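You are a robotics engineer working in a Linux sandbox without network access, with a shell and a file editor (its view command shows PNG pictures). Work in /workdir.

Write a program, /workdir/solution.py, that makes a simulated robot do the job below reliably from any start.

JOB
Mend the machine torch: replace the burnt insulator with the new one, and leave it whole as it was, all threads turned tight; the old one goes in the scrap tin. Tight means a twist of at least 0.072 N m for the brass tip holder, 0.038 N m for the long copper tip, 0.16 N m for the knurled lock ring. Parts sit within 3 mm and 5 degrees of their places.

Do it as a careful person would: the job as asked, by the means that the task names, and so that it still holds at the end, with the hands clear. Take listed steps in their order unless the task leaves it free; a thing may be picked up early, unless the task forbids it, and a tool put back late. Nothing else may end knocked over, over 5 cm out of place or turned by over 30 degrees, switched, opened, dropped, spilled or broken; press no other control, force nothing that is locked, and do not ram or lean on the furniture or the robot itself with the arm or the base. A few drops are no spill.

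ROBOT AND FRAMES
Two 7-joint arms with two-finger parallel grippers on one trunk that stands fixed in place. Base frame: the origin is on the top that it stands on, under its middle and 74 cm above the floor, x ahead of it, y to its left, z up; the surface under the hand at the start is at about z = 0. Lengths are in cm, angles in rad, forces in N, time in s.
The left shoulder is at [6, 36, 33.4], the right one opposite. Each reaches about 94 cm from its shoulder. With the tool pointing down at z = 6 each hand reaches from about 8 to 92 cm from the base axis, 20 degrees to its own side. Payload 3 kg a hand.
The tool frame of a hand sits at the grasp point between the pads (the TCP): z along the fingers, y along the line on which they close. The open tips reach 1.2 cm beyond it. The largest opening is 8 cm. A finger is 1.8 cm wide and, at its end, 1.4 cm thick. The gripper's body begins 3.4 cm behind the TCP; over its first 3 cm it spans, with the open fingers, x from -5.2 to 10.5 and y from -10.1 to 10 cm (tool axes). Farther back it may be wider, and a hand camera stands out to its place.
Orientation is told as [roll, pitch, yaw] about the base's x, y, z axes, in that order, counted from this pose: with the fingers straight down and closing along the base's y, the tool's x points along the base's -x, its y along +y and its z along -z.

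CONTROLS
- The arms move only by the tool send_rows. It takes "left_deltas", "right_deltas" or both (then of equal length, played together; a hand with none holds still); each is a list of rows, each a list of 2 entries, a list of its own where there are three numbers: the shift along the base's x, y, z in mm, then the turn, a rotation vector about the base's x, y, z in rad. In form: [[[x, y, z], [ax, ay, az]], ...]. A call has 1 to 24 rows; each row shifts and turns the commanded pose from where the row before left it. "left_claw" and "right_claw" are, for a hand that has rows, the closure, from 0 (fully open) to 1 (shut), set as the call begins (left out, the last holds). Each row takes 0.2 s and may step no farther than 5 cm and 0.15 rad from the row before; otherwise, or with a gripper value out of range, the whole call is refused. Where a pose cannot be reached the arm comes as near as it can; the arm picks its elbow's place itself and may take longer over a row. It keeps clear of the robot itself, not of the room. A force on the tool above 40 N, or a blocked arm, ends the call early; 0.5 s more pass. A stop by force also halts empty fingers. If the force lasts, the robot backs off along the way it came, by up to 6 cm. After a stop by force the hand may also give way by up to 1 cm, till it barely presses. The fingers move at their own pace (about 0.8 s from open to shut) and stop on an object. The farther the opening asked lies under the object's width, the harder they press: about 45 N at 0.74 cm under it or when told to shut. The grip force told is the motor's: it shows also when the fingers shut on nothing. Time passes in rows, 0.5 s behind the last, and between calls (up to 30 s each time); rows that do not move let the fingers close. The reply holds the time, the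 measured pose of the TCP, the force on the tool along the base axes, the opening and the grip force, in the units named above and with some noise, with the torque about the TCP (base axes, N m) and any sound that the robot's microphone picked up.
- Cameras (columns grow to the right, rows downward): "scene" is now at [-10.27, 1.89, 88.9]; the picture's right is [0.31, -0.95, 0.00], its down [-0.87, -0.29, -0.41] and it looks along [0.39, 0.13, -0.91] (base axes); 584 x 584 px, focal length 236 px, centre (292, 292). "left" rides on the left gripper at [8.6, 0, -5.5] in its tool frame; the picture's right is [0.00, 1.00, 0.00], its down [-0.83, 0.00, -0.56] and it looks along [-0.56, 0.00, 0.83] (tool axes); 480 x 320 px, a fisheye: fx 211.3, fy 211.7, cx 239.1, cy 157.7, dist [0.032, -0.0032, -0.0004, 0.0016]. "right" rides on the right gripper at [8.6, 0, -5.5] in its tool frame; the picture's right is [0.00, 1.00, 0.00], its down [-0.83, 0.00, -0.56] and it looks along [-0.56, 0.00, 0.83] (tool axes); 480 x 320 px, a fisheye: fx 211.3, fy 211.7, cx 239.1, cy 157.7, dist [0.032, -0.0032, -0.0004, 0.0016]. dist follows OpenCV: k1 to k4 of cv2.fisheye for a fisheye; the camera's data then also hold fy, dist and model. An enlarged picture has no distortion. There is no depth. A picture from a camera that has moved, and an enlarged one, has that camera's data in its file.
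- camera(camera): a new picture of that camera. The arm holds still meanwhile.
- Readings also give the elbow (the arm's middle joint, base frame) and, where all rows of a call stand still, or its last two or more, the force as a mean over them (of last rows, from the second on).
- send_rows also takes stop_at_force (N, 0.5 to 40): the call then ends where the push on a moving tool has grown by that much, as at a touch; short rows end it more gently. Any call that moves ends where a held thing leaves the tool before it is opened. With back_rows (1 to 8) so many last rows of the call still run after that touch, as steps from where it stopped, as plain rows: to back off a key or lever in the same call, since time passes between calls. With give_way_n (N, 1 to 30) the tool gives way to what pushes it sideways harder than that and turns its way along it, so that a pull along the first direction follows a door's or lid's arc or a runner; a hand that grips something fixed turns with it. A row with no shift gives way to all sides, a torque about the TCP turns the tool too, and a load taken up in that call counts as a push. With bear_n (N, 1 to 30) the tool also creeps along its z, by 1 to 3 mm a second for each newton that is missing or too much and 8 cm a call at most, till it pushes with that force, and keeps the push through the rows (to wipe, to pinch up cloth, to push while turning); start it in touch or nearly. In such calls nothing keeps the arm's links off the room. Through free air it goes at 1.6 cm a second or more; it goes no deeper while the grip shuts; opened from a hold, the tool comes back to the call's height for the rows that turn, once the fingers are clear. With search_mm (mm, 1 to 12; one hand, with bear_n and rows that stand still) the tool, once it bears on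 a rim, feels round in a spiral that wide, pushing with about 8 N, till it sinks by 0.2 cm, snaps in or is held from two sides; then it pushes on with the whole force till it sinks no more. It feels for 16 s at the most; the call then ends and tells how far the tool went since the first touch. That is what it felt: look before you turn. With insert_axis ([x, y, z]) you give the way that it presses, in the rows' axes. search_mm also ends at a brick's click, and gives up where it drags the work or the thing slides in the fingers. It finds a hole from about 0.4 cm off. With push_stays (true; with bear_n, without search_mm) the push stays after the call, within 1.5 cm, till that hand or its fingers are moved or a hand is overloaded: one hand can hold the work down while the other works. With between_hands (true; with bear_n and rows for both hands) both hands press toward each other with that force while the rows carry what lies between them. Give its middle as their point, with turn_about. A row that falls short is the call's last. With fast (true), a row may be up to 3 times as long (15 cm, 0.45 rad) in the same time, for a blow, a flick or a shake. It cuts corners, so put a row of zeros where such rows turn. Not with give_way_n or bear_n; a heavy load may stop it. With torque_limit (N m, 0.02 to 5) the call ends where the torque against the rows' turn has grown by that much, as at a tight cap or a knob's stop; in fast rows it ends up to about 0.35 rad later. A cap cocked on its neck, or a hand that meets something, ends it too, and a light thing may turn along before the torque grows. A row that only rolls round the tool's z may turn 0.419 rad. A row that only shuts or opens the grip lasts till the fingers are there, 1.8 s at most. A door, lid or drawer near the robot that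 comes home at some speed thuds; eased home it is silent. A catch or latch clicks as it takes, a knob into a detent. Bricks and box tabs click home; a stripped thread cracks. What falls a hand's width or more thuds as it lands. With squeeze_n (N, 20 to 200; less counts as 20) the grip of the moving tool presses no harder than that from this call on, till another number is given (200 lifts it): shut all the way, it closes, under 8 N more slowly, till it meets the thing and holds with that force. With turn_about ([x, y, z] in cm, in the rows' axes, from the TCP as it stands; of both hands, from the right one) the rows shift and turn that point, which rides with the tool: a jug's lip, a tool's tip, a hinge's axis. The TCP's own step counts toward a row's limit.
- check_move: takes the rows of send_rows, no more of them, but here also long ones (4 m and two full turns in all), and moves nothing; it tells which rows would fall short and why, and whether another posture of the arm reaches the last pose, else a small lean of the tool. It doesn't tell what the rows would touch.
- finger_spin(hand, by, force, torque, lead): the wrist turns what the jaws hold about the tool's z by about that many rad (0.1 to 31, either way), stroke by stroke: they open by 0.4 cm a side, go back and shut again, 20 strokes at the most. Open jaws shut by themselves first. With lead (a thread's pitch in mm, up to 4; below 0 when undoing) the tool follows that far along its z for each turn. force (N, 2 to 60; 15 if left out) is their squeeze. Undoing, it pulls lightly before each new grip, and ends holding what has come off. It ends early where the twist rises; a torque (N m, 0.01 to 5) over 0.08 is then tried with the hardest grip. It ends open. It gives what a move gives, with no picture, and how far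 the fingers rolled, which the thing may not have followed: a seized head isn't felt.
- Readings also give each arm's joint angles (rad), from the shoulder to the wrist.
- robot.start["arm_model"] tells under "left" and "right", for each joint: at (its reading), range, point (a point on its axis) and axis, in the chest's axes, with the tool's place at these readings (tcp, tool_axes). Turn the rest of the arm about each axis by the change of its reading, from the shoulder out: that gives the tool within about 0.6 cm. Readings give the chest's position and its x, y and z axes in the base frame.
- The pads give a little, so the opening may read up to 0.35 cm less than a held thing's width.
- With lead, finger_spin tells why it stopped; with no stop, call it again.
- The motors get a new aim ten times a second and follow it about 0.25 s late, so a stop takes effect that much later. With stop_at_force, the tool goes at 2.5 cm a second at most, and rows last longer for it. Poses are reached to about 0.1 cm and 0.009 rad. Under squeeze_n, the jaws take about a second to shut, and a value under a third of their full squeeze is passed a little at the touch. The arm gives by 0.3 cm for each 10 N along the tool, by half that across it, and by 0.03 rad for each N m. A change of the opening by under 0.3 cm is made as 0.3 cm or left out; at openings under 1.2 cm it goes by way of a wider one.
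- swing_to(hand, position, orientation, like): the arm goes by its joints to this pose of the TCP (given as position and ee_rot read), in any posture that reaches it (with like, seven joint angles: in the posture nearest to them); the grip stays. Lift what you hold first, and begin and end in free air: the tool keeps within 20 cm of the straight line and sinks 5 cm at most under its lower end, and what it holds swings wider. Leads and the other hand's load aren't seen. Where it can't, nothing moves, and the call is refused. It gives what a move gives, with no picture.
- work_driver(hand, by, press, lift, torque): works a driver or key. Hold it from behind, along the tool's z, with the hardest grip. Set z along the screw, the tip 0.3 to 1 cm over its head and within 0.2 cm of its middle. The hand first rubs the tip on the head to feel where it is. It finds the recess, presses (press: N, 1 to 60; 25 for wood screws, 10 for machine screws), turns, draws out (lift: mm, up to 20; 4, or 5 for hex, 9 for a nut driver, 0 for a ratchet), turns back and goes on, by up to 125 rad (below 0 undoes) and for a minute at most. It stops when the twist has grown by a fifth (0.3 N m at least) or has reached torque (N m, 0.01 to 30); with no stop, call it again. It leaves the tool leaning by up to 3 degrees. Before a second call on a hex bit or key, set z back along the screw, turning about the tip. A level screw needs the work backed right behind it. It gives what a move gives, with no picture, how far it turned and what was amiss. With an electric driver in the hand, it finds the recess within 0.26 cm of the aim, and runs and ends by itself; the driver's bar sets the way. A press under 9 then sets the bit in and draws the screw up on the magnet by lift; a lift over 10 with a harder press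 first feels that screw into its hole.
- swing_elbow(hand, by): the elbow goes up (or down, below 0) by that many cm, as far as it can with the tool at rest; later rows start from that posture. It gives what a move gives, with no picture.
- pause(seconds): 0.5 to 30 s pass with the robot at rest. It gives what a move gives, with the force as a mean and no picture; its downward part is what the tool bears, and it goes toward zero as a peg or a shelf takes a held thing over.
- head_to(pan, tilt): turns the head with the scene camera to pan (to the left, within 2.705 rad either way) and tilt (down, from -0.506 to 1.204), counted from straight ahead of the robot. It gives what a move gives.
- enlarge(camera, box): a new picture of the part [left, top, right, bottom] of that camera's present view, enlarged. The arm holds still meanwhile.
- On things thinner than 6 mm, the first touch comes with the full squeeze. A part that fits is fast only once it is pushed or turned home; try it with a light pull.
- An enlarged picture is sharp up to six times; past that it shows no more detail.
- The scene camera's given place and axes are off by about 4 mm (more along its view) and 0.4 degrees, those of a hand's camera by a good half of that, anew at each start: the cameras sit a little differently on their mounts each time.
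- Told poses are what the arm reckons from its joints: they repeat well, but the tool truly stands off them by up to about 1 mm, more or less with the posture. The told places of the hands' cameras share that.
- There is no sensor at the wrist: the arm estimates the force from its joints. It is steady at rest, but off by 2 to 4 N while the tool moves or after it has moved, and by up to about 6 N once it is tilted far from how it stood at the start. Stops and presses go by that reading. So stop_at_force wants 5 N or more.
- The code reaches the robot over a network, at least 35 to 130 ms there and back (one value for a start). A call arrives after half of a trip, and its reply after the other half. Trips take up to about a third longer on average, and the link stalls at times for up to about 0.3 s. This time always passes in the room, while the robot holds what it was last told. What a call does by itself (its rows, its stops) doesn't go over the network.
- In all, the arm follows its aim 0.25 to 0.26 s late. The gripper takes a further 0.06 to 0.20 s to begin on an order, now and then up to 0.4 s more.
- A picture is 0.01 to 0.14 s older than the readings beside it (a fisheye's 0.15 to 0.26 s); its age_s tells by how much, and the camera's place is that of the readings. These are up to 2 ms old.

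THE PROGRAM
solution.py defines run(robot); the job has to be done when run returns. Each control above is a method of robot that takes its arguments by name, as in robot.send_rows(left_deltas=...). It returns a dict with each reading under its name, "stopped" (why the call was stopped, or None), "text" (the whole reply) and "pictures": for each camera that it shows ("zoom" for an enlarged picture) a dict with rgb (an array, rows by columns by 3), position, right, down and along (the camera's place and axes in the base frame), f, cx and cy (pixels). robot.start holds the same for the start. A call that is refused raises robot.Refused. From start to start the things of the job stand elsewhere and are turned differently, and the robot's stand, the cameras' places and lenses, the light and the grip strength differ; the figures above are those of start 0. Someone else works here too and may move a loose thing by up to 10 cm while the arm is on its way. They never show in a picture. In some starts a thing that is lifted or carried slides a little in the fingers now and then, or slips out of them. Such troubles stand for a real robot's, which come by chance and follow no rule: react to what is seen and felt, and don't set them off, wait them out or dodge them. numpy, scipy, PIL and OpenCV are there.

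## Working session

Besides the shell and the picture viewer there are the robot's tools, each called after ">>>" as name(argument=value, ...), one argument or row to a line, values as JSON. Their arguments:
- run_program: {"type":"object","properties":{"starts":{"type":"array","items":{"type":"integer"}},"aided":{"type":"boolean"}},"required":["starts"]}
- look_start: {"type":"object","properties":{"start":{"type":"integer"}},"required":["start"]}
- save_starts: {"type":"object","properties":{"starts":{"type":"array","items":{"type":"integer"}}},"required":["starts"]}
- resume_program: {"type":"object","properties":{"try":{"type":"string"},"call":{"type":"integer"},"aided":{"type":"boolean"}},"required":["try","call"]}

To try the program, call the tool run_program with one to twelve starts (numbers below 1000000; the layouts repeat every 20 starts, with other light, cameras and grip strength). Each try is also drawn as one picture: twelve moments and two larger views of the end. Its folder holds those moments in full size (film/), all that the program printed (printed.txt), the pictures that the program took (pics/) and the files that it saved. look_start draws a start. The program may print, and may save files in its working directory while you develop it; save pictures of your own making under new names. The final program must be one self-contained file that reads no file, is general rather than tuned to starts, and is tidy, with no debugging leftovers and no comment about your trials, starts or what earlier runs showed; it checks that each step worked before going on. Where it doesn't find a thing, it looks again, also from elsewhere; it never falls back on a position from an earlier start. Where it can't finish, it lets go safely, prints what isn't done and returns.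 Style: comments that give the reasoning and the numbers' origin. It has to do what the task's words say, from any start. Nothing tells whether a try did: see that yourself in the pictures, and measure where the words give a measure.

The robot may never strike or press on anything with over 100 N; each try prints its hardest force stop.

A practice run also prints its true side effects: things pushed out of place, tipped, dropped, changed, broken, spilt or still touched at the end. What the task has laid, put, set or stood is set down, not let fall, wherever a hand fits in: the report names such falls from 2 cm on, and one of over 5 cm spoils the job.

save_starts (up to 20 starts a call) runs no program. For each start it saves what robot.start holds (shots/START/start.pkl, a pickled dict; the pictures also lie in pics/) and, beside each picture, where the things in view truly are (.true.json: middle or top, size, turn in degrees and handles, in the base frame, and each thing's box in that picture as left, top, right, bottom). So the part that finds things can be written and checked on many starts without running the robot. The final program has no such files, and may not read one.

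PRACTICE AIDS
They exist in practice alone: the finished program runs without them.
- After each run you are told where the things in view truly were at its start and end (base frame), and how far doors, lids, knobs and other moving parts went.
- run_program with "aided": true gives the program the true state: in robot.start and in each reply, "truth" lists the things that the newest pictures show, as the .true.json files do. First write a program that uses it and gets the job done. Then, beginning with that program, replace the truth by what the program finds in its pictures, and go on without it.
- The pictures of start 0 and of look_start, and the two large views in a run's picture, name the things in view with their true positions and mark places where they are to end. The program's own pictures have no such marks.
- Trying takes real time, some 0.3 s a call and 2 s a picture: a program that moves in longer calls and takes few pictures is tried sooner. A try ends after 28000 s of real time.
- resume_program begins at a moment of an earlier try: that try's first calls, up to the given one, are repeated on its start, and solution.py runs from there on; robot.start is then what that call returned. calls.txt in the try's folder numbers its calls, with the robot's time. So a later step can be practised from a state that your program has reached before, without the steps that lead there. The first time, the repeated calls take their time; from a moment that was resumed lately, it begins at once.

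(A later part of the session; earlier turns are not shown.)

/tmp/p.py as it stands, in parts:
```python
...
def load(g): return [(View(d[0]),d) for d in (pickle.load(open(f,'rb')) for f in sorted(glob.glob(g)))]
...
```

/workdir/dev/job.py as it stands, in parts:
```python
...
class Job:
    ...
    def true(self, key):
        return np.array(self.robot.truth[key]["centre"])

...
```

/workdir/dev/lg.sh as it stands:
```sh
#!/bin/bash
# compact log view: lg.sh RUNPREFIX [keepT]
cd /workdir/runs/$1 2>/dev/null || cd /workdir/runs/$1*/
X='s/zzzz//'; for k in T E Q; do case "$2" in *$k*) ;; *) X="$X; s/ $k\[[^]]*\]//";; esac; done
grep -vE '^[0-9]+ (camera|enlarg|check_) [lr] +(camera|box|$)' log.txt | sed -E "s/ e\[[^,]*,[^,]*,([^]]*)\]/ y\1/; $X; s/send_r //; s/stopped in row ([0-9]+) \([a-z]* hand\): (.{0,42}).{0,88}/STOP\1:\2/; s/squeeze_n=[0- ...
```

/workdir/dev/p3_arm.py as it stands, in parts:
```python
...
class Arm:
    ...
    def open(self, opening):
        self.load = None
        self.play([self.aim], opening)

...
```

```bash
cd /workdir && dev/lg.sh 026_start58 | sed -n '/>> insist scrap/,$p' | head -90 | cut -c1-230
```

```text
# >> insist scrap burnt
# grip_yaws l burnt [25.42,32.15,0.4] -> ()
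226 check_ l every row is in reach 
227 l t451.0 p[27.98,10.72,19.95] y-2.429 F[0.2,-1.4,2.4] w3.55 g0.0 
228 l t453.9 p[45.34,31.61,32.03] y-0.806 F[-0.3,-1.7,0.5] w3.55 g0.1 
229 l t455.9 p[53.97,42.07,38.02] y0.0 F[-0.3,-2.2,1.0] w3.55 g0.0 
230 check_ r right hand would fall short: row 2, 3, 4 (row 2: the arm would meet the other arm; short by 1.2 cm and 0.017 rad; no clear posture reaches the last pose from he 
231 check_ r right hand would fall short: row 3, 4, 5 (row 3: the arm would meet the other arm; short by 3.7 cm and 0.0 rad; no clear posture reaches the last pose from here 
232 check_ r right hand would fall short: row 2, 3, 4, 5 (row 2: the arm would meet the other arm; short by 3.4 cm and 0.0 rad; no clear posture reaches the last pose from h 
233 check_ r right hand would fall short: row 3, 4, 5 (row 3: the arm would meet the other arm; short by 3.3 cm and 0.052 rad; no clear posture reaches the last pose from he 
234 check_ r right hand would fall short: row 2 (row 2: the arm would meet the other arm; short by 1.2 cm and 0.0 rad; another posture of the arm reaches the last pose) 
235 check_ r right hand would fall short: row 3 (row 3: the arm would meet the other arm; short by 1.2 cm and 0.0 rad; another posture of the arm reaches the last pose) 
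236 check_ r right hand would fall short: row 2 (row 2: the arm would meet the other arm; short by 3.4 cm and 0.0 rad; another posture of the arm reaches the last pose) 
237 check_ r right hand would fall short: row 3 (row 3: the arm would meet the other arm; short by 3.1 cm and 0.017 rad; another posture of the arm reaches the last pose) 
238 check_ r right hand would fall short: row 3 (row 3: the arm would meet the other arm; short by 1.0 cm and 0.035 rad; another posture of the arm reaches the last pose) 
239 check_ r right hand would fall short: row 4 (row 4: the arm would meet the other arm; short by 1.2 cm and 0.0 rad; another posture of the arm reaches the last pose) 
240 check_ r right hand would fall short: row 2, 3, 4, 5, 6 (row 2: the arm would meet the other arm; short by 3.4 cm and 0.0 rad; another posture of the arm reaches the las 
241 check_ r right hand would fall short: row 3 (row 3: the arm would meet the other arm; short by 0.9 cm and 0.035 rad; another posture of the arm reaches the last pose) 
242 check_ r every row is in reach 
# grip_yaws r burnt [25.42,32.15,0.4] -> (3.84)
# >> lift_off burnt
243 check_ r every row is in reach 
244 check_ l every row is in reach 
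245 l t460.1 p[30.76,8.61,17.0] y-0.859 F[1.6,0.8,1.1] w3.55 g0.1 
246 l t461.2 p[26.91,3.08,13.53] y-1.005 F[0.5,0.2,-0.2] w3.55 g0.2 
247 l t462.2 p[27.08,3.09,13.49] y-1.005 F[-0.2,-0.3,-0.3] w3.55 g0.1 
248 l t463.1 p[26.92,3.1,13.5] y-1.005 F[0.5,-0.7,-0.5] w3.55 g0.0 
249 l t466.7 p[26.91,3.1,8.4] y-1.005 F[0.1,-0.7,1.6] w3.55 g0.0 stop_at_force=10 
# lower 8.40 10 3.50 -> 0.00
250 l t468.2 p[26.92,3.1,8.39] y-1.005 F[0.2,-0.8,1.8] w1.82 g19.7 
251 l t470.2 p[26.92,3.13,13.88] y-1.004 F[-0.1,0.0,-2.0] w1.82 g19.6 old[27.0,3.0,13.0] y-90 t0
# >> park l r
252 check_ l every row is in reach 
# grip_yaws l burnt [37.0,-16.0,0.0] -> (-0.85,0.72)
# >> set_down l [37.0,-16.0,0.0] -0.06
253 check_ l every row is in reach 
254 l t473.4 p[36.98,-15.97,12.55] y-0.063 F[0.7,0.2,2.1] w1.82 g20.1 old[37.0,-16.0,11.7] y-37 t0
255 l t474.9 p[36.98,-16.0,2.87] y-0.064 F[0.2,-0.5,0.6] w1.82 g20.2 old[37.1,-16.1,2.0] y-37 t0
256 l t476.9 p[37.04,-15.97,1.35] y-0.064 F[0.0,-0.1,0.9] w1.82 g19.3 stop_at_force=6 STOP7:the force on the tool changed by as much a old[37.1,-16.0,0.5] y-37 t0
# lower 1.10 6 -> 0.25
257 l t478.2 p[37.04,-15.97,1.35] y-0.064 F[0.1,-0.3,0.4] w3.52 g0.0 
258 l t479.2 p[37.01,-15.97,3.31] y-0.064 F[-1.3,-1.2,0.2] w3.52 g0.0 
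259 check_ l every row is in reach 
260 l t482.2 p[45.99,14.73,25.36] y-0.031 F[0.3,-2.6,2.5] w3.52 g0.1 
261 l t484.6 p[53.98,42.06,38.05] y-0.002 F[-1.2,-1.0,-0.4] w3.52 g0.0 
262 check_ r every row is in reach 
# grip_yaws r burnt [37.0,-16.0,0.0] False -> (-0.16)
# >> pick r burnt (-0.16)
263 check_ r every row is in reach 
264 r t487.8 p[37.0,-16.04,10.94] y-0.157 F[0.6,-1.8,0.1] w8.0 g0.0 
265 r t489.0 p[37.0,-16.07,3.25] y-0.157 F[0.4,-0.1,0.0] w8.0 g0.0 old[39.1,-10.3,0.5] y-41 t0
# fit burnt [37.0,-16.0,0.0] 1.50 -> ([36.71,-17.16,0.0],0.06)
# !! pick Lost 
267 r t489.9 p[37.0,-16.06,3.25] y-0.155 F[0.6,0.0,0.0] w8.0 g0.1 
268 r t491.2 p[37.01,-16.06,13.47] y-0.157 F[-0.5,-0.3,-1.3] w8.0 g0.0 
# >> search burnt
269 check_ r every row is in reach 
270 r t493.7 p[23.92,-2.05,35.95] y-0.002 F[-0.8,-2.2,-1.2] w8.0 g0.0 
# fit burnt [40.8,20.0,0.0] 1.60 -> ([40.96,20.14,0.0],0.44)
# grip_yaws l burnt [25.42,32.15,0.4] -> ()
273 check_ r right hand would fall short: row 2, 3, 4 (row 2: the arm would meet the other arm; short by 2.9 cm and 0.087 rad; no clear posture reaches the last pose from he 
274 check_ r right hand would fall short: row 3, 4, 5 (row 3: the arm would meet the other arm; short by 2.2 cm and 0.0 rad; no clear posture reaches the last pose from here 
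275 check_ r right hand would fall short: row 2, 3, 4, 5 (row 2: the arm would meet the other arm; short by 3.4 cm and 0.0 rad; no clear posture reaches the last pose from h 
276 check_ r right hand would fall short: row 3, 4, 5 (row 3: the arm would meet the other arm; short by 1.2 cm and 0.017 rad; no clear posture reaches the last pose from he 
277 check_ r right hand would fall short: row 2 (row 2: the arm would meet the other arm; short by 3.2 cm and 0.035 rad; another posture of the arm reaches the last pose) 
278 check_ r right hand would fall short: row 3 (row 3: the arm would meet the other arm; short by 4.6 cm and 0.0 rad; another posture of the arm reaches the last pose) 
279 check_ r right hand would fall short: row 2 (row 2: the arm would meet the other arm; short by 3.4 cm and 0.0 rad; another posture of the arm reaches the last pose) 
280 check_ r right hand would fall short: row 3 (row 3: the arm would meet the other arm; short by 2.8 cm and 0.017 rad; another posture of the arm reaches the last pose) 
281 check_ r every row is in reach 
# grip_yaws r burnt [25.42,32.15,0.4] -> (3.18)
282 check_ r every row is in reach 
# grip_yaws r burnt [40.96,20.14,0.0] False -> (1.20)
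# >> pick r burnt (1.20)
283 check_ r every row is in reach 
284 r t497.7 p[27.35,2.41,31.39] y1.199 F[-0.5,-1.4,0.3] w8.0 g0.1 
285 r t500.6 p[40.95,20.17,3.27] y1.199 F[-0.5,-1.0,0.1] w8.0 g0.1 
286 r t501.4 p[40.98,20.12,3.27] y1.199 F[-0.4,-0.1,0.2] w8.0 g0.0 
# fit burnt [40.96,20.14,0.0] 1.50 -> ([39.43,20.85,0.0],0.03)
# !! pick Lost 
288 r t502.3 p[40.97,20.12,3.27] y1.199 F[-0.3,-0.2,0.2] w8.0 g0.1 
289 r t503.6 p[40.97,20.09,13.47] y1.198 F[-0.1,-1.1,-0.9] w8.0 g0.0 
# >> search burnt
290 check_ r every row is in reach 
291 r t506.2 p[23.97,-2.0,35.98] y-0.002 F[0.4,0.0,-1.7] w8.0 g0.0 
# fit burnt [40.4,19.6,0.0] 1.60 -> ([40.94,20.06,0.0],0.43)
# grip_yaws l burnt [25.42,32.15,0.4] -> ()
294 check_ r right hand would fall short: row 2, 3, 4 (row 2: the arm would meet the other arm; short by 2.4 cm and 0.07 rad; no clear posture reaches the last pose from her 
295 check_ r right hand would fall short: row 3, 4, 5 (row 3: the arm would meet the other arm; short by 3.2 cm and 0.0 rad; no clear posture reaches the last pose from here 
296 check_ r right hand would fall short: row 2, 3, 4, 5 (row 2: the arm would meet the other arm; short by 2.2 cm and 0.0 rad; no clear posture reaches the last pose from h 
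297 check_ r right hand would fall short: row 3, 4, 5 (row 3: the arm would meet the other arm; short by 1.1 cm and 0.017 rad; no clear posture reaches the last pose from he 
```

```bash
cd /workdir && cat dev/pk.py; ls runs/026_start58/ | tr '\n' ' ' | cut -c1-900; python dev/pk.py /tmp/a.png 3 480 runs/026_start58/v27[0-2].pkl runs/026_start58/v286.pkl runs/026_start58/v287.pkl runs/026_start55/v32[5-7].pkl; dev/lg.sh 026_start47 | sed -n '/>> insist put_on noz/,/>> engage/p' | cut -c1-200
```

```text
import sys,glob,pickle
from PIL import Image, ImageDraw
# pk.py out cols size glob...
out,cols,sz=sys.argv[1],int(sys.argv[2]),int(sys.argv[3]); fs=[f for g in sys.argv[4:] for f in sorted(glob.glob(g))]
ims=[Image.fromarray(pickle.load(open(f,'rb'))[0]['rgb']) for f in fs]
ims=[i.resize((sz,int(i.height*sz/i.width)),Image.LANCZOS) for i in ims]; h=max(i.height for i in ims)
W=Image.new('RGB',(sz*cols,h*((len(ims)+cols-1)//cols)))
for k,(i,f) in enumerate(zip(ims,fs)):
    ImageDraw.Draw(i).text((3,3),f.split('start')[-1][:-4],fill=(255,255,0)); W.paste(i,((k%cols)*sz,(k//cols)*h))
W.save(out)
calls.txt film film.png log.txt pics printed.txt solution.py v006.pkl v009.pkl v012.pkl v013.pkl v016.pkl v020.pkl v027.pkl v030.pkl v034.pkl v047.pkl v167.pkl v266.pkl v271.pkl v272.pkl v287.pkl v292.pkl v293.pkl v308.pkl v313.pkl v314.pkl v329.pkl v335.pkl v336.pkl v350.pkl v355.pkl v356.pkl v371.pkl v376.pkl v377.pkl 
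# >> insist put_on nozzle
# >> put_on nozzle
368 check_ l every row is in reach 
# grip_yaws l nozzle [33.0,12.0,0.0] True -> (-2.24,-0.67)
# >> pick l nozzle (-2.24,-0.67)
369 check_ l every row is in reach 
370 l t715.5 p[32.99,12.01,11.11] y-2.241 F[-2.8,1.4,2.8] w2.41 g0.0 
# fit nozzle [33.0,12.0,0.0] 1.50 -> ([33.04,12.06,0.0],0.78)
372 l t716.7 p[33.07,12.1,11.13] y-2.239 F[-2.4,2.2,3.0] w2.41 g0.0 
373 l t720.9 p[33.03,12.1,5.91] y-2.239 F[-1.1,2.2,1.4] w4.3 g0.1 stop_at_force=8 
# lower 5.90 8 4.25 -> 0.01
374 l t722.5 p[33.03,12.1,5.92] y-2.239 F[-1.0,2.8,2.0] w2.63 g21.8 
375 l t723.4 p[33.03,12.1,5.92] y-2.239 F[-1.0,2.9,1.6] w4.22 g0.1 
376 l t726.6 p[33.04,12.13,5.93] y-0.668 F[-1.5,2.5,0.3] w4.22 g0.2 
377 l t728.2 p[33.03,12.12,5.93] y-0.67 F[-1.8,2.5,0.3] w2.6 g21.3 noz[33.0,12.1,4.4] y-118 t0 ring[33.0,12.1,0.9] y-109 t0
378 l t729.5 p[32.98,12.11,8.98] y-0.67 F[-2.4,2.1,-0.9] w2.6 g21.5 noz[33.0,12.1,7.5] y-118 t0 ring[33.0,12.1,3.0] y-109 t0
379 check_ l every row is in reach 
380 l t732.9 p[32.1,0.84,26.97] y-0.91 F[-2.5,2.4,0.7] w2.6 g21.8 noz[32.2,0.8,25.5] y-132 t0 ring[32.2,0.7,21.0] y-123 t0
381 l t734.2 p[31.92,-1.92,26.87] y-0.972 F[-2.1,1.4,-0.9] w2.6 g21.4 noz[32.0,-1.9,25.3] y-135 t0 ring[32.0,-2.0,20.9] y-127 t0
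382 l t735.2 p[31.93,-1.95,25.89] y-0.972 F[-2.6,1.7,0.4] w2.6 g21.5 noz[32.0,-1.9,24.4] y-135 t0 ring[32.0,-2.0,19.9] y-127 t0
383 l t740.6 p[31.99,-1.92,16.76] y-0.972 F[-2.1,2.0,1.0] w2.6 g21.4 stop_at_force=14 noz[32.0,-1.9,15.2] y-135 t0 ring[32.0,-2.0,10.8] y-127 t0
384 l t743.2 p[31.99,-1.93,13.89] y-0.97 F[-0.6,2.3,-1.6] w2.59 g20.7 stop_at_force=14 STOP10:the force on the tool changed by as much anoz[32.0,-1.9,12.4] y-134 t0 ring[32.0,-1.9,8.0] y-126 t0
385 l t744.6 p[31.99,-1.96,13.85] y-0.972 F[-2.8,2.0,-0.4] w2.59 g21.1 stop_at_force=14 STOP4:the force on the tool changed by as much a noz[32.0,-2.0,12.3] y-134 t1 ring[32.1,-2.0,7.9] y-125 t1
# lower 11.20 14 -> 2.65
# >> lift_off nozzle
386 l t748.1 p[31.97,-1.94,26.85] y-0.972 F[-2.3,-0.2,-0.2] w2.59 g21.3 noz[32.0,-1.9,25.4] y-133 t1 ring[32.0,-2.0,20.9] y-125 t1
# >> park l l
387 check_ l every row is in reach 
# grip_yaws l nozzle [33.0,12.0,0.0] -> (-2.24,-0.67)
# >> set_down l [33.0,12.0,0.0] -1.46
388 check_ l every row is in reach 
389 l t751.4 p[33.01,12.04,16.92] y-1.452 F[-1.4,2.9,-0.5] w2.57 g20.3 noz[33.0,12.0,15.4] y-161 t1 ring[33.0,12.0,11.0] y-153 t1
390 l t752.5 p[33.01,12.06,11.83] y-1.452 F[-3.3,0.3,0.3] w2.57 g20.2 noz[33.0,12.0,10.3] y-161 t1 ring[32.9,12.0,5.9] y-153 t1
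391 l t756.8 p[32.99,11.95,5.88] y-1.452 F[-2.1,3.1,-0.2] w2.57 g19.8 stop_at_force=6 STOP18:the force on the tool changed by as much anoz[33.0,12.0,4.4] y-160 t0 ring[33.0,12.0,0.9] y-153 t0
# lower 5.60 6 -> 0.28
392 l t758.1 p[32.99,11.95,5.88] y-1.452 F[-2.9,3.3,0.8] w4.28 g0.1 
393 l t759.2 p[32.98,11.92,11.1] y-1.45 F[-1.5,3.0,0.1] w4.28 g0.1 
# >> feel_axis
394 check_ l every row is in reach 
395 l t762.3 p[32.07,-0.63,17.51] y-0.307 F[-2.2,3.0,0.4] w4.28 g0.1 
396 l t763.4 p[31.98,-2.02,17.55] y-0.183 F[-1.5,0.8,-0.2] w4.28 g0.1 
397 l t767.4 p[32.0,-2.0,11.63] y-0.183 F[-3.2,2.2,1.6] w4.28 g0.1 stop_at_force=12 
# lower 11.65 12 4.25 -> -0.02
398 l t769.3 p[32.0,-2.02,11.63] y-0.182 F[-3.8,2.5,1.0] w1.76 g19.6 
399 l t770.3 p[32.0,-2.02,11.63] y-0.182 F[-2.9,2.9,1.2] w4.26 g0.0 
400 l t773.5 p[31.95,-2.03,11.64] y-1.759 F[-1.6,2.6,0.6] w4.26 g0.0 
401 l t775.4 p[31.99,-2.04,11.62] y-1.761 F[-0.1,3.0,0.3] w1.69 g21.3 
402 l t776.6 p[31.98,-2.03,11.62] y-1.761 F[-0.8,3.1,0.2] w4.29 g0.1 
403 l t777.8 p[31.97,-1.98,17.57] y-1.761 F[-2.2,0.8,1.1] w4.29 g0.1 
# AXIS [31.95 -1.97] [31.99 -2.02] [array([ 0.16, -0.1 , -0.07]), array([0.12, 0.05, 0.05])]
# >> put_on nozzle
404 check_ l every row is in reach 
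# grip_yaws l nozzle [33.0,12.0,0.0] True -> (-2.24,-0.67)
# >> pick l nozzle (-2.24,-0.67)
405 check_ l every row is in reach 
406 l t780.2 p[32.98,11.98,11.12] y-2.241 F[-2.3,1.1,0.9] w4.29 g0.1 
# fit nozzle [33.0,12.0,0.0] 1.50 -> ([33.0,11.96,0.0],0.78)
408 l t781.3 p[32.99,11.97,11.12] y-2.241 F[-2.3,1.2,0.9] w4.29 g0.1 
409 l t784.9 p[33.01,11.98,5.91] y-2.241 F[-1.4,3.7,0.4] w4.29 g0.0 stop_at_force=8 
# lower 5.90 8 4.25 -> 0.01
410 l t786.5 p[33.0,11.99,5.9] y-2.241 F[-1.5,3.6,0.7] w2.57 g21.3 
411 l t787.4 p[33.0,11.99,5.89] y-2.241 F[-1.3,3.6,0.3] w4.28 g0.0 
412 l t790.6 p[32.97,12.02,5.83] y-0.667 F[-2.1,2.7,0.2] w4.28 g0.0 
413 l t792.2 p[33.0,11.97,5.93] y-0.673 F[-1.7,2.6,2.0] w2.64 g21.4 
414 l t793.6 p[33.0,11.97,8.94] y-0.673 F[-1.8,2.3,-2.2] w2.64 g21.4 noz[33.0,12.0,7.4] y-160 t0 ring[32.9,12.0,3.0] y-153 t0
415 check_ l every row is in reach ring[33.0,12.0,3.0] y-153 t0
416 l t797.0 p[32.2,0.65,27.02] y-0.909 F[-1.1,1.1,0.8] w2.64 g21.4 noz[32.2,0.7,25.5] y-173 t0 ring[32.2,0.7,21.1] y-167 t0
417 l t798.4 p[31.98,-2.01,26.82] y-0.969 F[-0.1,2.1,0.6] w2.64 g21.4 noz[32.0,-2.0,25.3] y-177 t0 ring[32.0,-2.0,20.9] y-170 t0
418 l t799.3 p[31.99,-2.02,25.86] y-0.969 F[-1.8,2.0,-0.2] w2.64 g21.1 noz[32.0,-2.0,24.3] y-177 t0 ring[32.0,-2.0,19.9] y-170 t0
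419 l t804.7 p[32.05,-1.99,16.78] y-0.969 F[-0.3,2.5,1.5] w2.64 g21.3 stop_at_force=14 noz[32.0,-1.9,15.3] y-177 t0 ring[32.0,-2.0,10.8] y-170 t0
420 l t808.3 p[32.0,-2.07,11.3] y-0.969 F[-2.9,2.9,3.8] w2.64 g21.2 stop_at_force=14 noz[32.0,-2.0,9.8] y-177 t0 ring[32.0,-2.0,6.3] y-170 t0
# lower 11.20 14 -> 0.10
421 l t809.2 p[32.02,-2.06,11.2] y-0.969 F[-1.0,2.1,0.2] w4.24 g0.2 
422 l t810.4 p[32.04,-2.0,17.55] y-0.969 F[-2.0,1.1,0.3] w4.24 g0.0 
423 check_ l every row is in reach 
424 l t811.5 p[32.03,-2.02,17.54] y-0.969 F[-2.2,1.0,0.2] w4.24 g0.2 
# level nozzle -> 5.39
# >> engage lock ring 6.30
```

View /tmp/a.png

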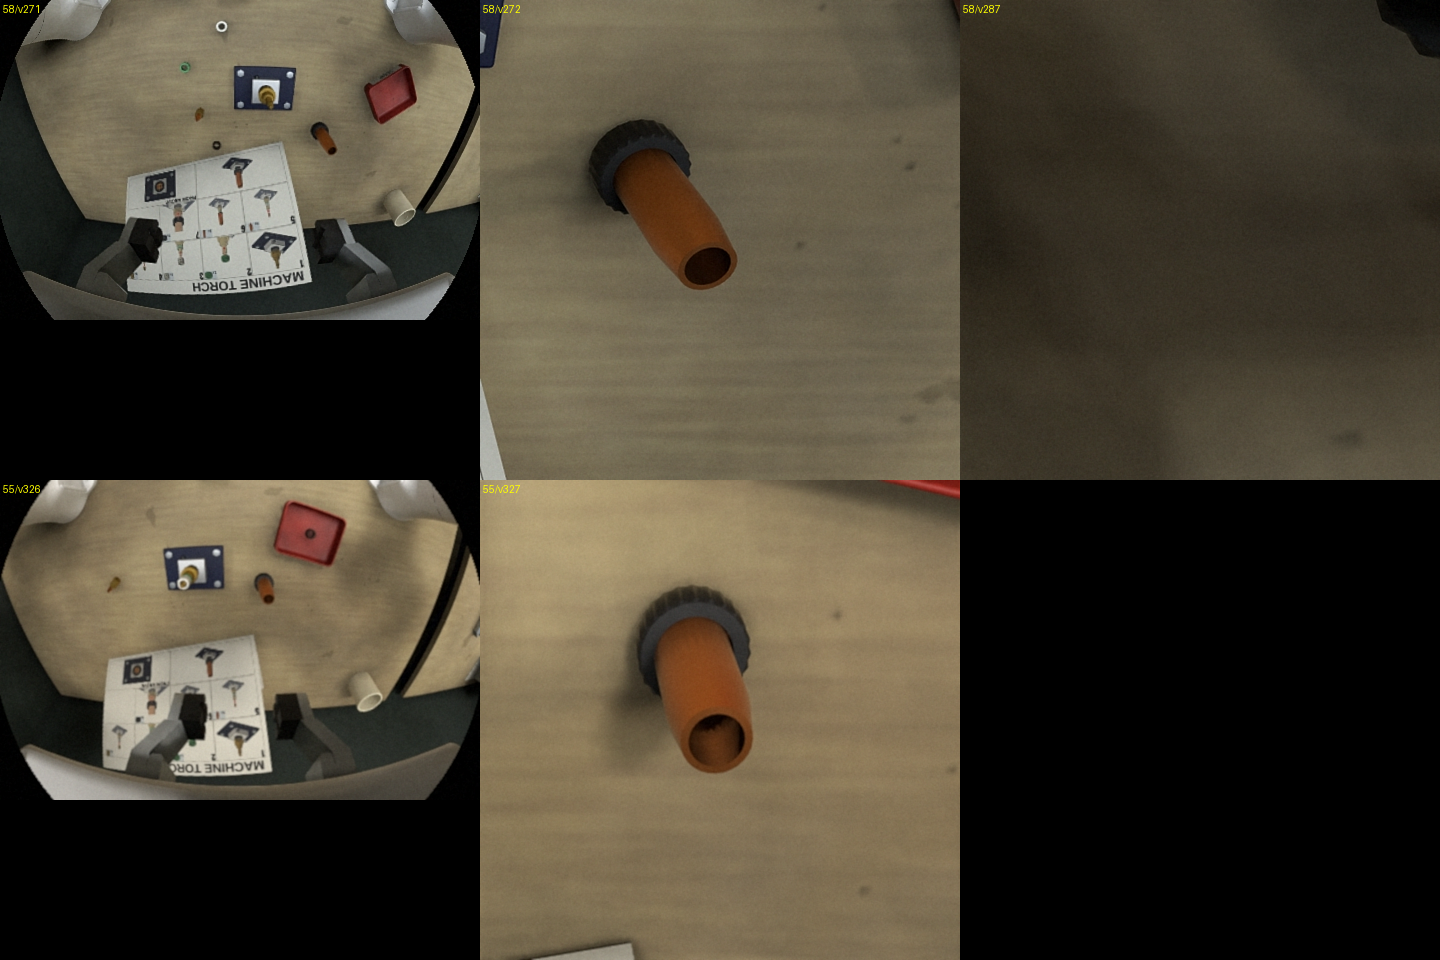

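```bash
cd /workdir
dev/lg.sh 026_start46 EQ | sed -n '/>> feel_axis/,$p' | cut -c1-250; grep '^51 ' runs/026_start46/log.txt | cut -c1-900; echo; dev/lg.sh 026_start42 EQ | grep -B14 -A8 'was blocked' | head -40 | cut -c1-220;  dev/lg.sh 026_start42 | grep -E '^# (>> (park|set_down)|grip_yaws|locate)'
```

```text
# >> feel_axis
35 l t39.6 p[27.01,-11.91,22.53] y-2.756 F[-1.3,-0.2,0.4] w7.99 g0.0 E[22,31,62] Q[-0.2,0.4,1.4,2.3,-0.5,0.9,-1.2] 
# >> untwist
36 swing_ l t42.2 p[27.06,-11.95,22.58] y-2.758 F[-0.1,-0.2,-0.8] w7.99 g0.0 E[11,27,64] Q[0.8,0.1,0.4,2.3,-0.0,0.8,-1.6] position=[27.01, -11.91, 22.53] orientation=[0.0, -0.003, -2.756] 
37 check_ l every row is in reach 
38 l t45.4 p[27.03,-11.97,19.14] y-1.162 F[-1.9,1.5,0.1] w7.99 g0.1 E[12,25,64] Q[0.9,0.1,0.3,2.3,-0.1,0.7,0.0] 
39 l t47.4 p[27.0,-11.98,17.45] y-0.37 F[-1.1,1.1,0.8] w7.99 g0.1 E[12,24,63] Q[0.9,0.2,0.2,2.3,-0.1,0.7,0.8] 
40 l t51.7 p[27.03,-11.99,11.61] y-0.372 F[-1.9,0.1,0.2] w4.21 g0.1 E[14,21,61] Q[1.0,0.3,0.1,2.3,-0.1,0.5,0.8] stop_at_force=12 
# lower 11.65 12 4.25 -> -0.04
41 l t53.3 p[27.02,-11.99,11.61] y-0.37 F[-2.1,0.0,0.3] w2.56 g20.8 E[14,21,61] Q[1.0,0.3,0.1,2.3,-0.1,0.5,0.8] 
42 l t54.2 p[27.02,-11.99,11.61] y-0.372 F[-1.9,0.1,0.2] w4.25 g0.1 E[14,21,61] Q[1.0,0.3,0.1,2.3,-0.1,0.5,0.8] 
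43 l t57.4 p[27.03,-11.97,11.57] y-1.944 F[-2.4,0.6,0.3] w4.25 g0.1 E[17,22,61] Q[0.7,0.3,0.4,2.3,-0.3,0.5,-0.6] 
44 l t58.9 p[27.02,-11.97,11.58] y-1.944 F[-2.2,0.6,0.7] w2.63 g21.5 E[17,22,61] Q[0.7,0.3,0.4,2.3,-0.3,0.5,-0.6] 
45 l t60.1 p[27.02,-11.96,11.57] y-1.944 F[-2.2,0.7,0.6] w4.25 g0.1 E[17,22,61] Q[0.7,0.3,0.4,2.3,-0.3,0.5,-0.6] 
46 l t61.3 p[27.03,-11.95,17.49] y-1.943 F[-1.9,-0.3,-0.2] w4.25 g0.1 E[14,25,63] Q[0.7,0.2,0.5,2.3,-0.1,0.7,-0.7] 
# AXIS [ 27.07 -12.01] [ 27.01 -11.99] [array([-0.26, -0.11, 0.25]), array([-0. , -0.08, -0.14])]
# >> undo lock ring
47 check_ l every row is in reach 
48 l t63.3 p[26.92,-11.94,17.49] y-1.157 F[-1.4,-0.1,-0.5] w4.25 g0.0 E[13,25,63] Q[0.8,0.2,0.4,2.3,-0.1,0.7,0.1] 
# level lock -> 4.63
# >> engage lock ring 5.40
# stroke_ends lock ring -> [-3.66,-2.87]
50 check_ l every row is in reach 
51 l t66.0 p[26.8,-12.04,18.29] y-2.331 F[-1.9,-0.2,0.4] w4.25 g0.0 E[14,20,61] Q[0.9,0.3,0.5,2.1,-0.7,1.2,-0.6] left hand out of reach, approached as far as the arm can: row 10 (row 10: the arm would meet the other arm; short by 
# !! engage GiveUp the left arm did not get to [ 27. -12. 19.] (out of reach)
# !! undo GiveUp the left arm did not get to [ 27. -12. 19.] (out of reach)
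# >> let_go
52 l t67.3 p[26.76,-12.0,18.27] y-2.335 F[-1.3,-0.4,0.2] w5.44 g0.1 E[14,20,61] Q[0.9,0.3,0.5,2.1,-0.7,1.2,-0.6] 
53 l t68.2 p[26.8,-11.96,18.52] y-2.334 F[-1.2,-0.8,-0.2] w5.44 g0.1 E[14,20,61] Q[0.9,0.3,0.5,2.1,-0.7,1.2,-0.6] 
54 check_ l every row is in reach 
55 l t71.5 p[44.92,24.07,31.62] y-0.78 F[-0.2,-0.2,-1.2] w5.44 g0.1 E[5,37,66] Q[0.4,-0.3,-0.0,2.4,-0.1,1.2,-0.4] 
56 l t73.4 p[54.0,42.14,38.0] y0.002 F[-0.9,-0.9,-1.7] w5.44 g0.0 E[7,38,66] Q[0.1,-0.2,-0.2,2.2,-0.1,1.2,-0.1] 
51 send_r l t66.0 p[26.8,-12.04,18.29] e[0.005,0.6,-2.331] F[-1.9,-0.2,0.4] T[0.1,-0.06,0.01] w4.25 g0.0 E[14,20,61] Q[0.9,0.3,0.5,2.1,-0.7,1.2,-0.6]  left hand out of reach, approached as far as the arm can: row 10 (row 10: the arm would meet the other arm; short by 0.0 cm and 0.052 rad) 

# >> insist put_on tip
# >> put_on tip
280 check_ l every row is in reach 
# grip_yaws l tip [15.0,1.0,0.0] True -> (-3.88,-2.31)
# >> pick l tip (-3.88,-2.31)
281 check_ l every row is in reach 
282 l t546.4 p[19.8,-2.17,13.22] y-2.775 F[-0.6,-0.8,0.0] w3.54 g0.1 E[9,29,65] Q[1.7,-0.0,-0.5,2.7,-0.0,0.4,-1.5] 
283 l t549.4 p[15.03,0.99,6.73] y2.408 F[0.8,0.7,1.1] w3.54 g0.0 E[7,24,64] Q[1.7,0.1,-0.3,2.8,0.2,0.2,-2.7] 
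# fit tip [15.0,1.0,0.0] 1.50 -> ([15.04,1.03,0.0],0.51)
285 l t550.6 p[15.02,1.01,6.71] y2.408 F[0.7,0.7,1.1] w3.54 g0.2 E[7,24,64] Q[1.7,0.1,-0.3,2.8,0.2,0.2,-2.7] 
286 l t554.2 p[15.05,1.04,1.47] y2.408 F[-1.0,-0.4,-0.6] w3.25 g0.1 E[8,18,60] Q[1.5,0.4,-0.1,2.8,0.5,0.0,-3.0] stop_at_force=8 
# lower 1.50 8 3.35 -> -0.03
287 l t556.1 p[15.05,1.05,1.47] y2.408 F[-0.9,-0.5,-0.6] w1.77 g18.6 E[8,17,60] Q[1.5,0.4,-0.1,2.8,0.5,0.0,-3.0] 
288 l t557.2 p[15.05,1.05,1.46] y2.408 F[-1.0,-0.4,-0.7] w3.35 g0.1 E[8,18,60] Q[1.5,0.4,-0.1,2.8,0.5,0.0,-3.0] 
289 l t560.0 p[15.06,1.07,1.47] y-2.649 F[-0.9,-0.7,0.4] w3.35 g0.0 E[8,18,60] Q[1.5,0.3,-0.1,2.8,0.5,0.0,-1.7] stops so far: 1|STOP11:the arm was blocked (arm near the robot's 
# !! pick GiveUp the left arm did not get to [15. 1. 2.] (STOP11:the arm was blocked (arm near the robot's 
# !! put_on GiveUp the left arm did not get to [15. 1. 2.] (STOP11:the arm was blocked (arm near the robot's 
# !! insist GiveUp the left arm did not get to [15. 1. 2.] (STOP11:the arm was blocked (arm near the robot's 
# >> let_go
290 l t561.3 p[15.06,1.07,1.46] y-2.649 F[-0.9,-0.7,0.3] w4.55 g0.0 E[8,17,60] Q[1.5,0.3,-0.1,2.8,0.5,0.0,-1.7] stops so far: 1 
291 l t563.5 p[15.08,1.1,14.52] y-2.649 F[-0.6,-0.3,0.3] w4.55 g0.2 E[9,34,66] Q[1.7,-0.2,-0.4,2.8,-0.2,0.5,-1.2] stops so far: 1 
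292 check_ l every row is in reach 
293 l t566.8 p[39.66,26.96,29.41] y-0.977 F[-2.5,0.4,-0.7] w4.55 g0.1 E[-1,49,63] Q[0.8,-0.7,-0.5,2.7,-0.4,1.0,-0.4] stops so far: 1 
294 l t569.0 p[54.04,42.02,38.04] y0.0 F[-1.9,-0.8,0.1] w4.55 g0.0 E[7,42,66] Q[0.6,-0.3,-0.7,2.2,-0.2,1.2,0.0] stops so far: 1 
# locate is_white A A A -> ([45.42,-17.02,-1.4],0.75)
# locate is_blue A A A -> ([26.68,-7.32,0.0],0.80)
# locate is_red A A A -> ([31.32,7.4,1.34],0.95)
# >> park l l
# grip_yaws l nozzle [32.0,-20.0,0.0] -> (-1.87,-0.30)
# >> set_down l [32.0,-20.0,0.0] -1.08
# >> park l l
# grip_yaws l tip [15.0,1.0,0.0] -> (-3.88,-2.31)
# >> set_down l [15.0,1.0,0.0] -3.10
# >> park l l
# grip_yaws l gas [45.0,12.0,0.0] -> ()
# grip_yaws l gas [39.0,19.0,0.0] -> (-1.21,0.37)
# >> set_down l [39.0,19.0,0.0] -0.42
# grip_yaws l burnt [31.32,7.4,0.4] -> (-0.79)
# grip_yaws l burnt [31.32,7.4,0.4] -> (-0.79)
# locate is_red A A A -> ([31.08,7.5,1.33],0.60)
# >> set_down l [31.08,7.5,0.4] -0.79
# locate is_red A A A -> ([31.08,7.75,1.35],0.58)
# grip_yaws l new [10.78,-12.7,0.0] True -> (-4.82,-3.25)
# grip_yaws l gas [39.0,19.0,0.0] True -> (-1.21,0.37)
# grip_yaws l tip [15.0,1.0,0.0] True -> (-3.88,-2.31)
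```

```bash
cd /workdir && cat dev/wrap.py dev/kin.py; python - <<'P'
import glob,json
for s in range(20):
    f=glob.glob(f'shots/{s}/**/*scene.true.json',recursive=True)
    if not f: print(s,'none'); continue
    t=json.load(open(f[0]))
    t=t if isinstance(t,list) else t.get('things',t)
    if s==0: print(t)
    break
P
```

```text
import pickle, time, numpy as np
SKIP=('left_','right_','chest','head','time_s','left joints','right joints','taken')
SHORT={'new insulator':'new','gas diffuser':'dif','long copper nozzle':'noz','brass tip holder':'hol','long copper tip':'tip','knurled lock ring':'ring','burnt insulator':'old','scrap tin':'tin','torch leaflet':'leaf','mug':'mug'}
class Proxy:
    def __init__(s,robot,n=0):
        s._r=robot; s.start=robot.start; s.Refused=robot.Refused; s.n=n; s.f=open('log.txt','w'); s.truth={}; s._truth(robot.start)
    def _truth(s,r):
        out=[]
        for t in r.get('truth') or []:
            if 'centre' in t:
                k=SHORT.get(t['name'],t['name']); o=s.truth.get(k)
                if o is None or (o['centre'],o['yaw'],o['tilt'])!=(t['centre'],t['yaw'],t['tilt']): out.append(f"{k}{t['centre']} y{t['yaw']:.0f} t{t['tilt']}")
                s.truth[k]=t
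        return ' '.join(out).replace(', ',',')
    def note(s,*a): print('#',*a,file=s.f,flush=True)
    def __getattr__(s,name):
        def call(**kw):
            r=getattr(s._r,name)(**kw); s.n+=1
            h='left' if 'left_deltas' in kw or kw.get('hand')=='left' or kw.get('camera')=='left' else 'right'
            o={k:(round(v,2) if isinstance(v,float) else v) for k,v in kw.items() if not k.endswith(('_deltas','_claw')) and k not in('hand','like')}
            line=f"{s.n} {name[:6]} {h[0]}"
            if h+'_position' in r and name not in('camera','enlarge','check_move'):
                f=lambda k:str(r[h+k]).replace(', ',',')
                line+=f" t{r['time_s']} p{f('_position')} e{f('_ee_rot')} F{f('_contact_force')} T{f('_torque')} w{r[h+'_width']} g{r[h+'_finger_force']} E{[round(v) for v in r[h+'_elbow']]} Q{[round(v,1) for v in r[h+'_joint angles']]}".replace(', ',',')
            ex=[l[:160] for l in r['text'].split('\n') if not l.startswith(SKIP) and name!='enlarge']
            print(line,' '.join(f'{k}={v}' for k,v in o.items()),'|'.join(ex),s._truth(r),file=s.f,flush=True)
            return r
        return call
import sys; sys.path.insert(0,'/workdir/dev')
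from lib import *
S=pickle.load(open('/workdir/shots/0/start.pkl','rb'))
def rot(a,t):
    K=np.array([[0,-a[2],a[1]],[a[2],0,-a[0]],[-a[1],a[0],0]]); return np.eye(3)+np.sin(t)*K+(1-np.cos(t))*K@K
def fk(h,q):
    m=S['arm_model'][h]; R=np.eye(3); t=np.array(S['chest position'],float); P=[];A=[]
    for i in range(7):
        a=np.array(m['axis'][i]); a/=np.linalg.norm(a); p=np.array(m['point'][i])
        P.append(R@p+t); A.append(R@a)
        Q=rot(a,q[i]-m['at'][i]); t=t+R@(p-Q@p); R=R@Q
    return R@np.array(m['tcp'])+t, R@np.array(m['tool_axes']).T, np.array(P), np.array(A)
def ik(h,p,R,q,it=150,qref=None):
    rg=np.array(S['arm_model'][h]['range']); q=np.array(q,float)
    for _ in range(it):
        x,X,P,A=fk(h,q); e=np.r_[(p-x)/30,Rot.from_matrix(R@X.T).as_rotvec()]
        if np.abs(e).max()<2e-4: return q,True
        J=np.vstack([np.cross(A,x-P).T/30,A.T])
        W=np.diag(np.clip(np.minimum(q-rg[:,0],rg[:,1]-q)/.5,.02,1))
        dq=W@J.T@np.linalg.solve(J@W@J.T+1e-4*np.eye(6),e); dq*=min(1,.3/np.abs(dq).max())
        q=np.clip(q+dq,rg[:,0]+.03,rg[:,1]-.03)
    return q,False
def slant(psi,th): return Rz(psi+np.pi)@Ry(th)@R0
if __name__=='__main__':
    print(slant(0,np.radians(50)).round(2))
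    rng=np.random.default_rng(0)
    for T in ([27,-12],[32,-2],[32,8],[27,3]):
      for h in('right','left'):
        rg=np.array(S['arm_model'][h]['range']); out=[]
        for psi in range(-150,151,15):
            R=slant(np.radians(psi),np.radians(50)); best=None
            for k in range(8):
                q,ok=ik(h,np.array([*T,5.5]),R,np.array([.5,0,.3,2.5,0,.8,0])+rng.normal(size=7)*[.5,.4,.5,.2,1,.4,1.8],60)
                if ok:
                    P=fk(h,q)[2]; mg=np.minimum(q-rg[:,0],rg[:,1]-q).min()
                    if P[3][2]>45 and (best is None or mg>best[0]): best=(mg,q,P[4])
            if best: out.append(f"{psi}:{best[0]:.2f} q7={best[1][6]:.1f} w={best[2].round().astype(int).tolist()}")
        print(T,h,' | '.join(out))
[{'name': 'long copper nozzle', 'centre': [32.0, -2.0, 9.8], 'size': [3.1, 2.9, 8.8], 'yaw': -90.0, 'tilt': 0, 'foot_top_z': [5.4, 14.2], 'box': [332, 273, 342, 288]}, {'name': 'knurled lock ring', 'centre': [32.0, -2.0, 5.4], 'size': [3.9, 3.7, 1.7], 'yaw': -90.0, 'tilt': 0, 'foot_top_z': [4.5, 6.2], 'box': [330, 281, 340, 291]}, {'name': 'scrap tin', 'top': [37.6, 26.0, 0.4], 'size': [10.8, 8.8], 'yaw': -59.0}, {'name': 'torch leaflet', 'centre': [52.7, -10.3, 13.3], 'size': [42.0, 19.3, 26.5], 'yaw': -73.0, 'tilt': 0, 'foot_top_z': [0.0, 26.5], 'box': [315, 200, 443, 277]}, {'name': 'mug', 'centre': [66.0, 46.0, 4.8], 'size': [11.6, 7.8, 9.5], 'yaw': 50.0, 'tilt': 0, 'foot_top_z': [0.0, 9.5], 'handles': [[69.4, 50.1, 5.6]], 'box': [246, 184, 265, 211]}, {'name': 'scrap tin', 'centre': [37.6, 26.0, 1.5], 'size': [12.0, 10.0, 3.0], 'yaw': -59.0, 'tilt': 0, 'foot_top_z': [0.0, 3.0], 'box': [258, 247, 289, 273]}]
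```

```bash
cd /workdir && grep -E '^[0-9]+ enlarg' runs/026_start41/log.txt | cut -c1-100; python dev/pk.py /tmp/a.png 4 400 $(ls runs/026_start41/v*.pkl | tail -16); python - <<'P'
import glob,json,numpy as np
for s in range(20):
    d={}
    for f in glob.glob(f'shots/{s}/**/*.true.json',recursive=True):
        for t in json.load(open(f)):
            if 'centre' in t: d[t['name']]=t
    g=lambda k:(np.array(d[k]['centre'][:2]) if k in d else np.array([np.nan]*2))
    tin,new,to,lf=g('scrap tin'),g('new insulator'),g('long copper nozzle'),g('torch leaflet')
    print(s,'torch',to,'tin',tin,round(np.hypot(*(tin-[6,36]))),'new',new,round(np.hypot(*(new-[6,-36])),0),'leaf',lf,d.get('torch leaflet',{}).get('yaw'))
P
```

```text
13 enlarg r camera=right box=[155, 106, 235, 186]  
16 enlarg r camera=right box=[162, 81, 316, 235]  
20 enlarg r camera=right box=[164, 82, 317, 235]  
30 enlarg l camera=left box=[169, 86, 318, 234]  
34 enlarg l camera=left box=[169, 85, 318, 234]  
47 enlarg l camera=left box=[197, 82, 283, 169]  
141 enlarg l camera=left box=[191, 125, 293, 227]  dif[32.0,-12.0,8.8] y-90 t0 hol[32.0,-12.0,10.7] 
222 enlarg l camera=left box=[193, 113, 293, 213]  
226 enlarg l camera=left box=[182, 142, 292, 251]  
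242 enlarg l camera=left box=[193, 146, 295, 248]  
261 enlarg l camera=left box=[200, 124, 281, 205]  
267 enlarg l camera=left box=[184, 137, 294, 248]  
284 enlarg l camera=left box=[197, 133, 285, 221]  
289 enlarg l camera=left box=[182, 124, 297, 239]  
354 enlarg l camera=left box=[190, 125, 291, 226]  dif[32.0,-12.0,8.8] y-136 t0
364 enlarg l camera=left box=[154, 86, 318, 251]  
385 enlarg l camera=left box=[169, 86, 317, 234]  
490 enlarg l camera=left box=[197, 82, 284, 169]  Traceback (most recent call last):
  File "<stdin>", line 9, in <module>
ValueError: cannot convert float NaN to integer
```

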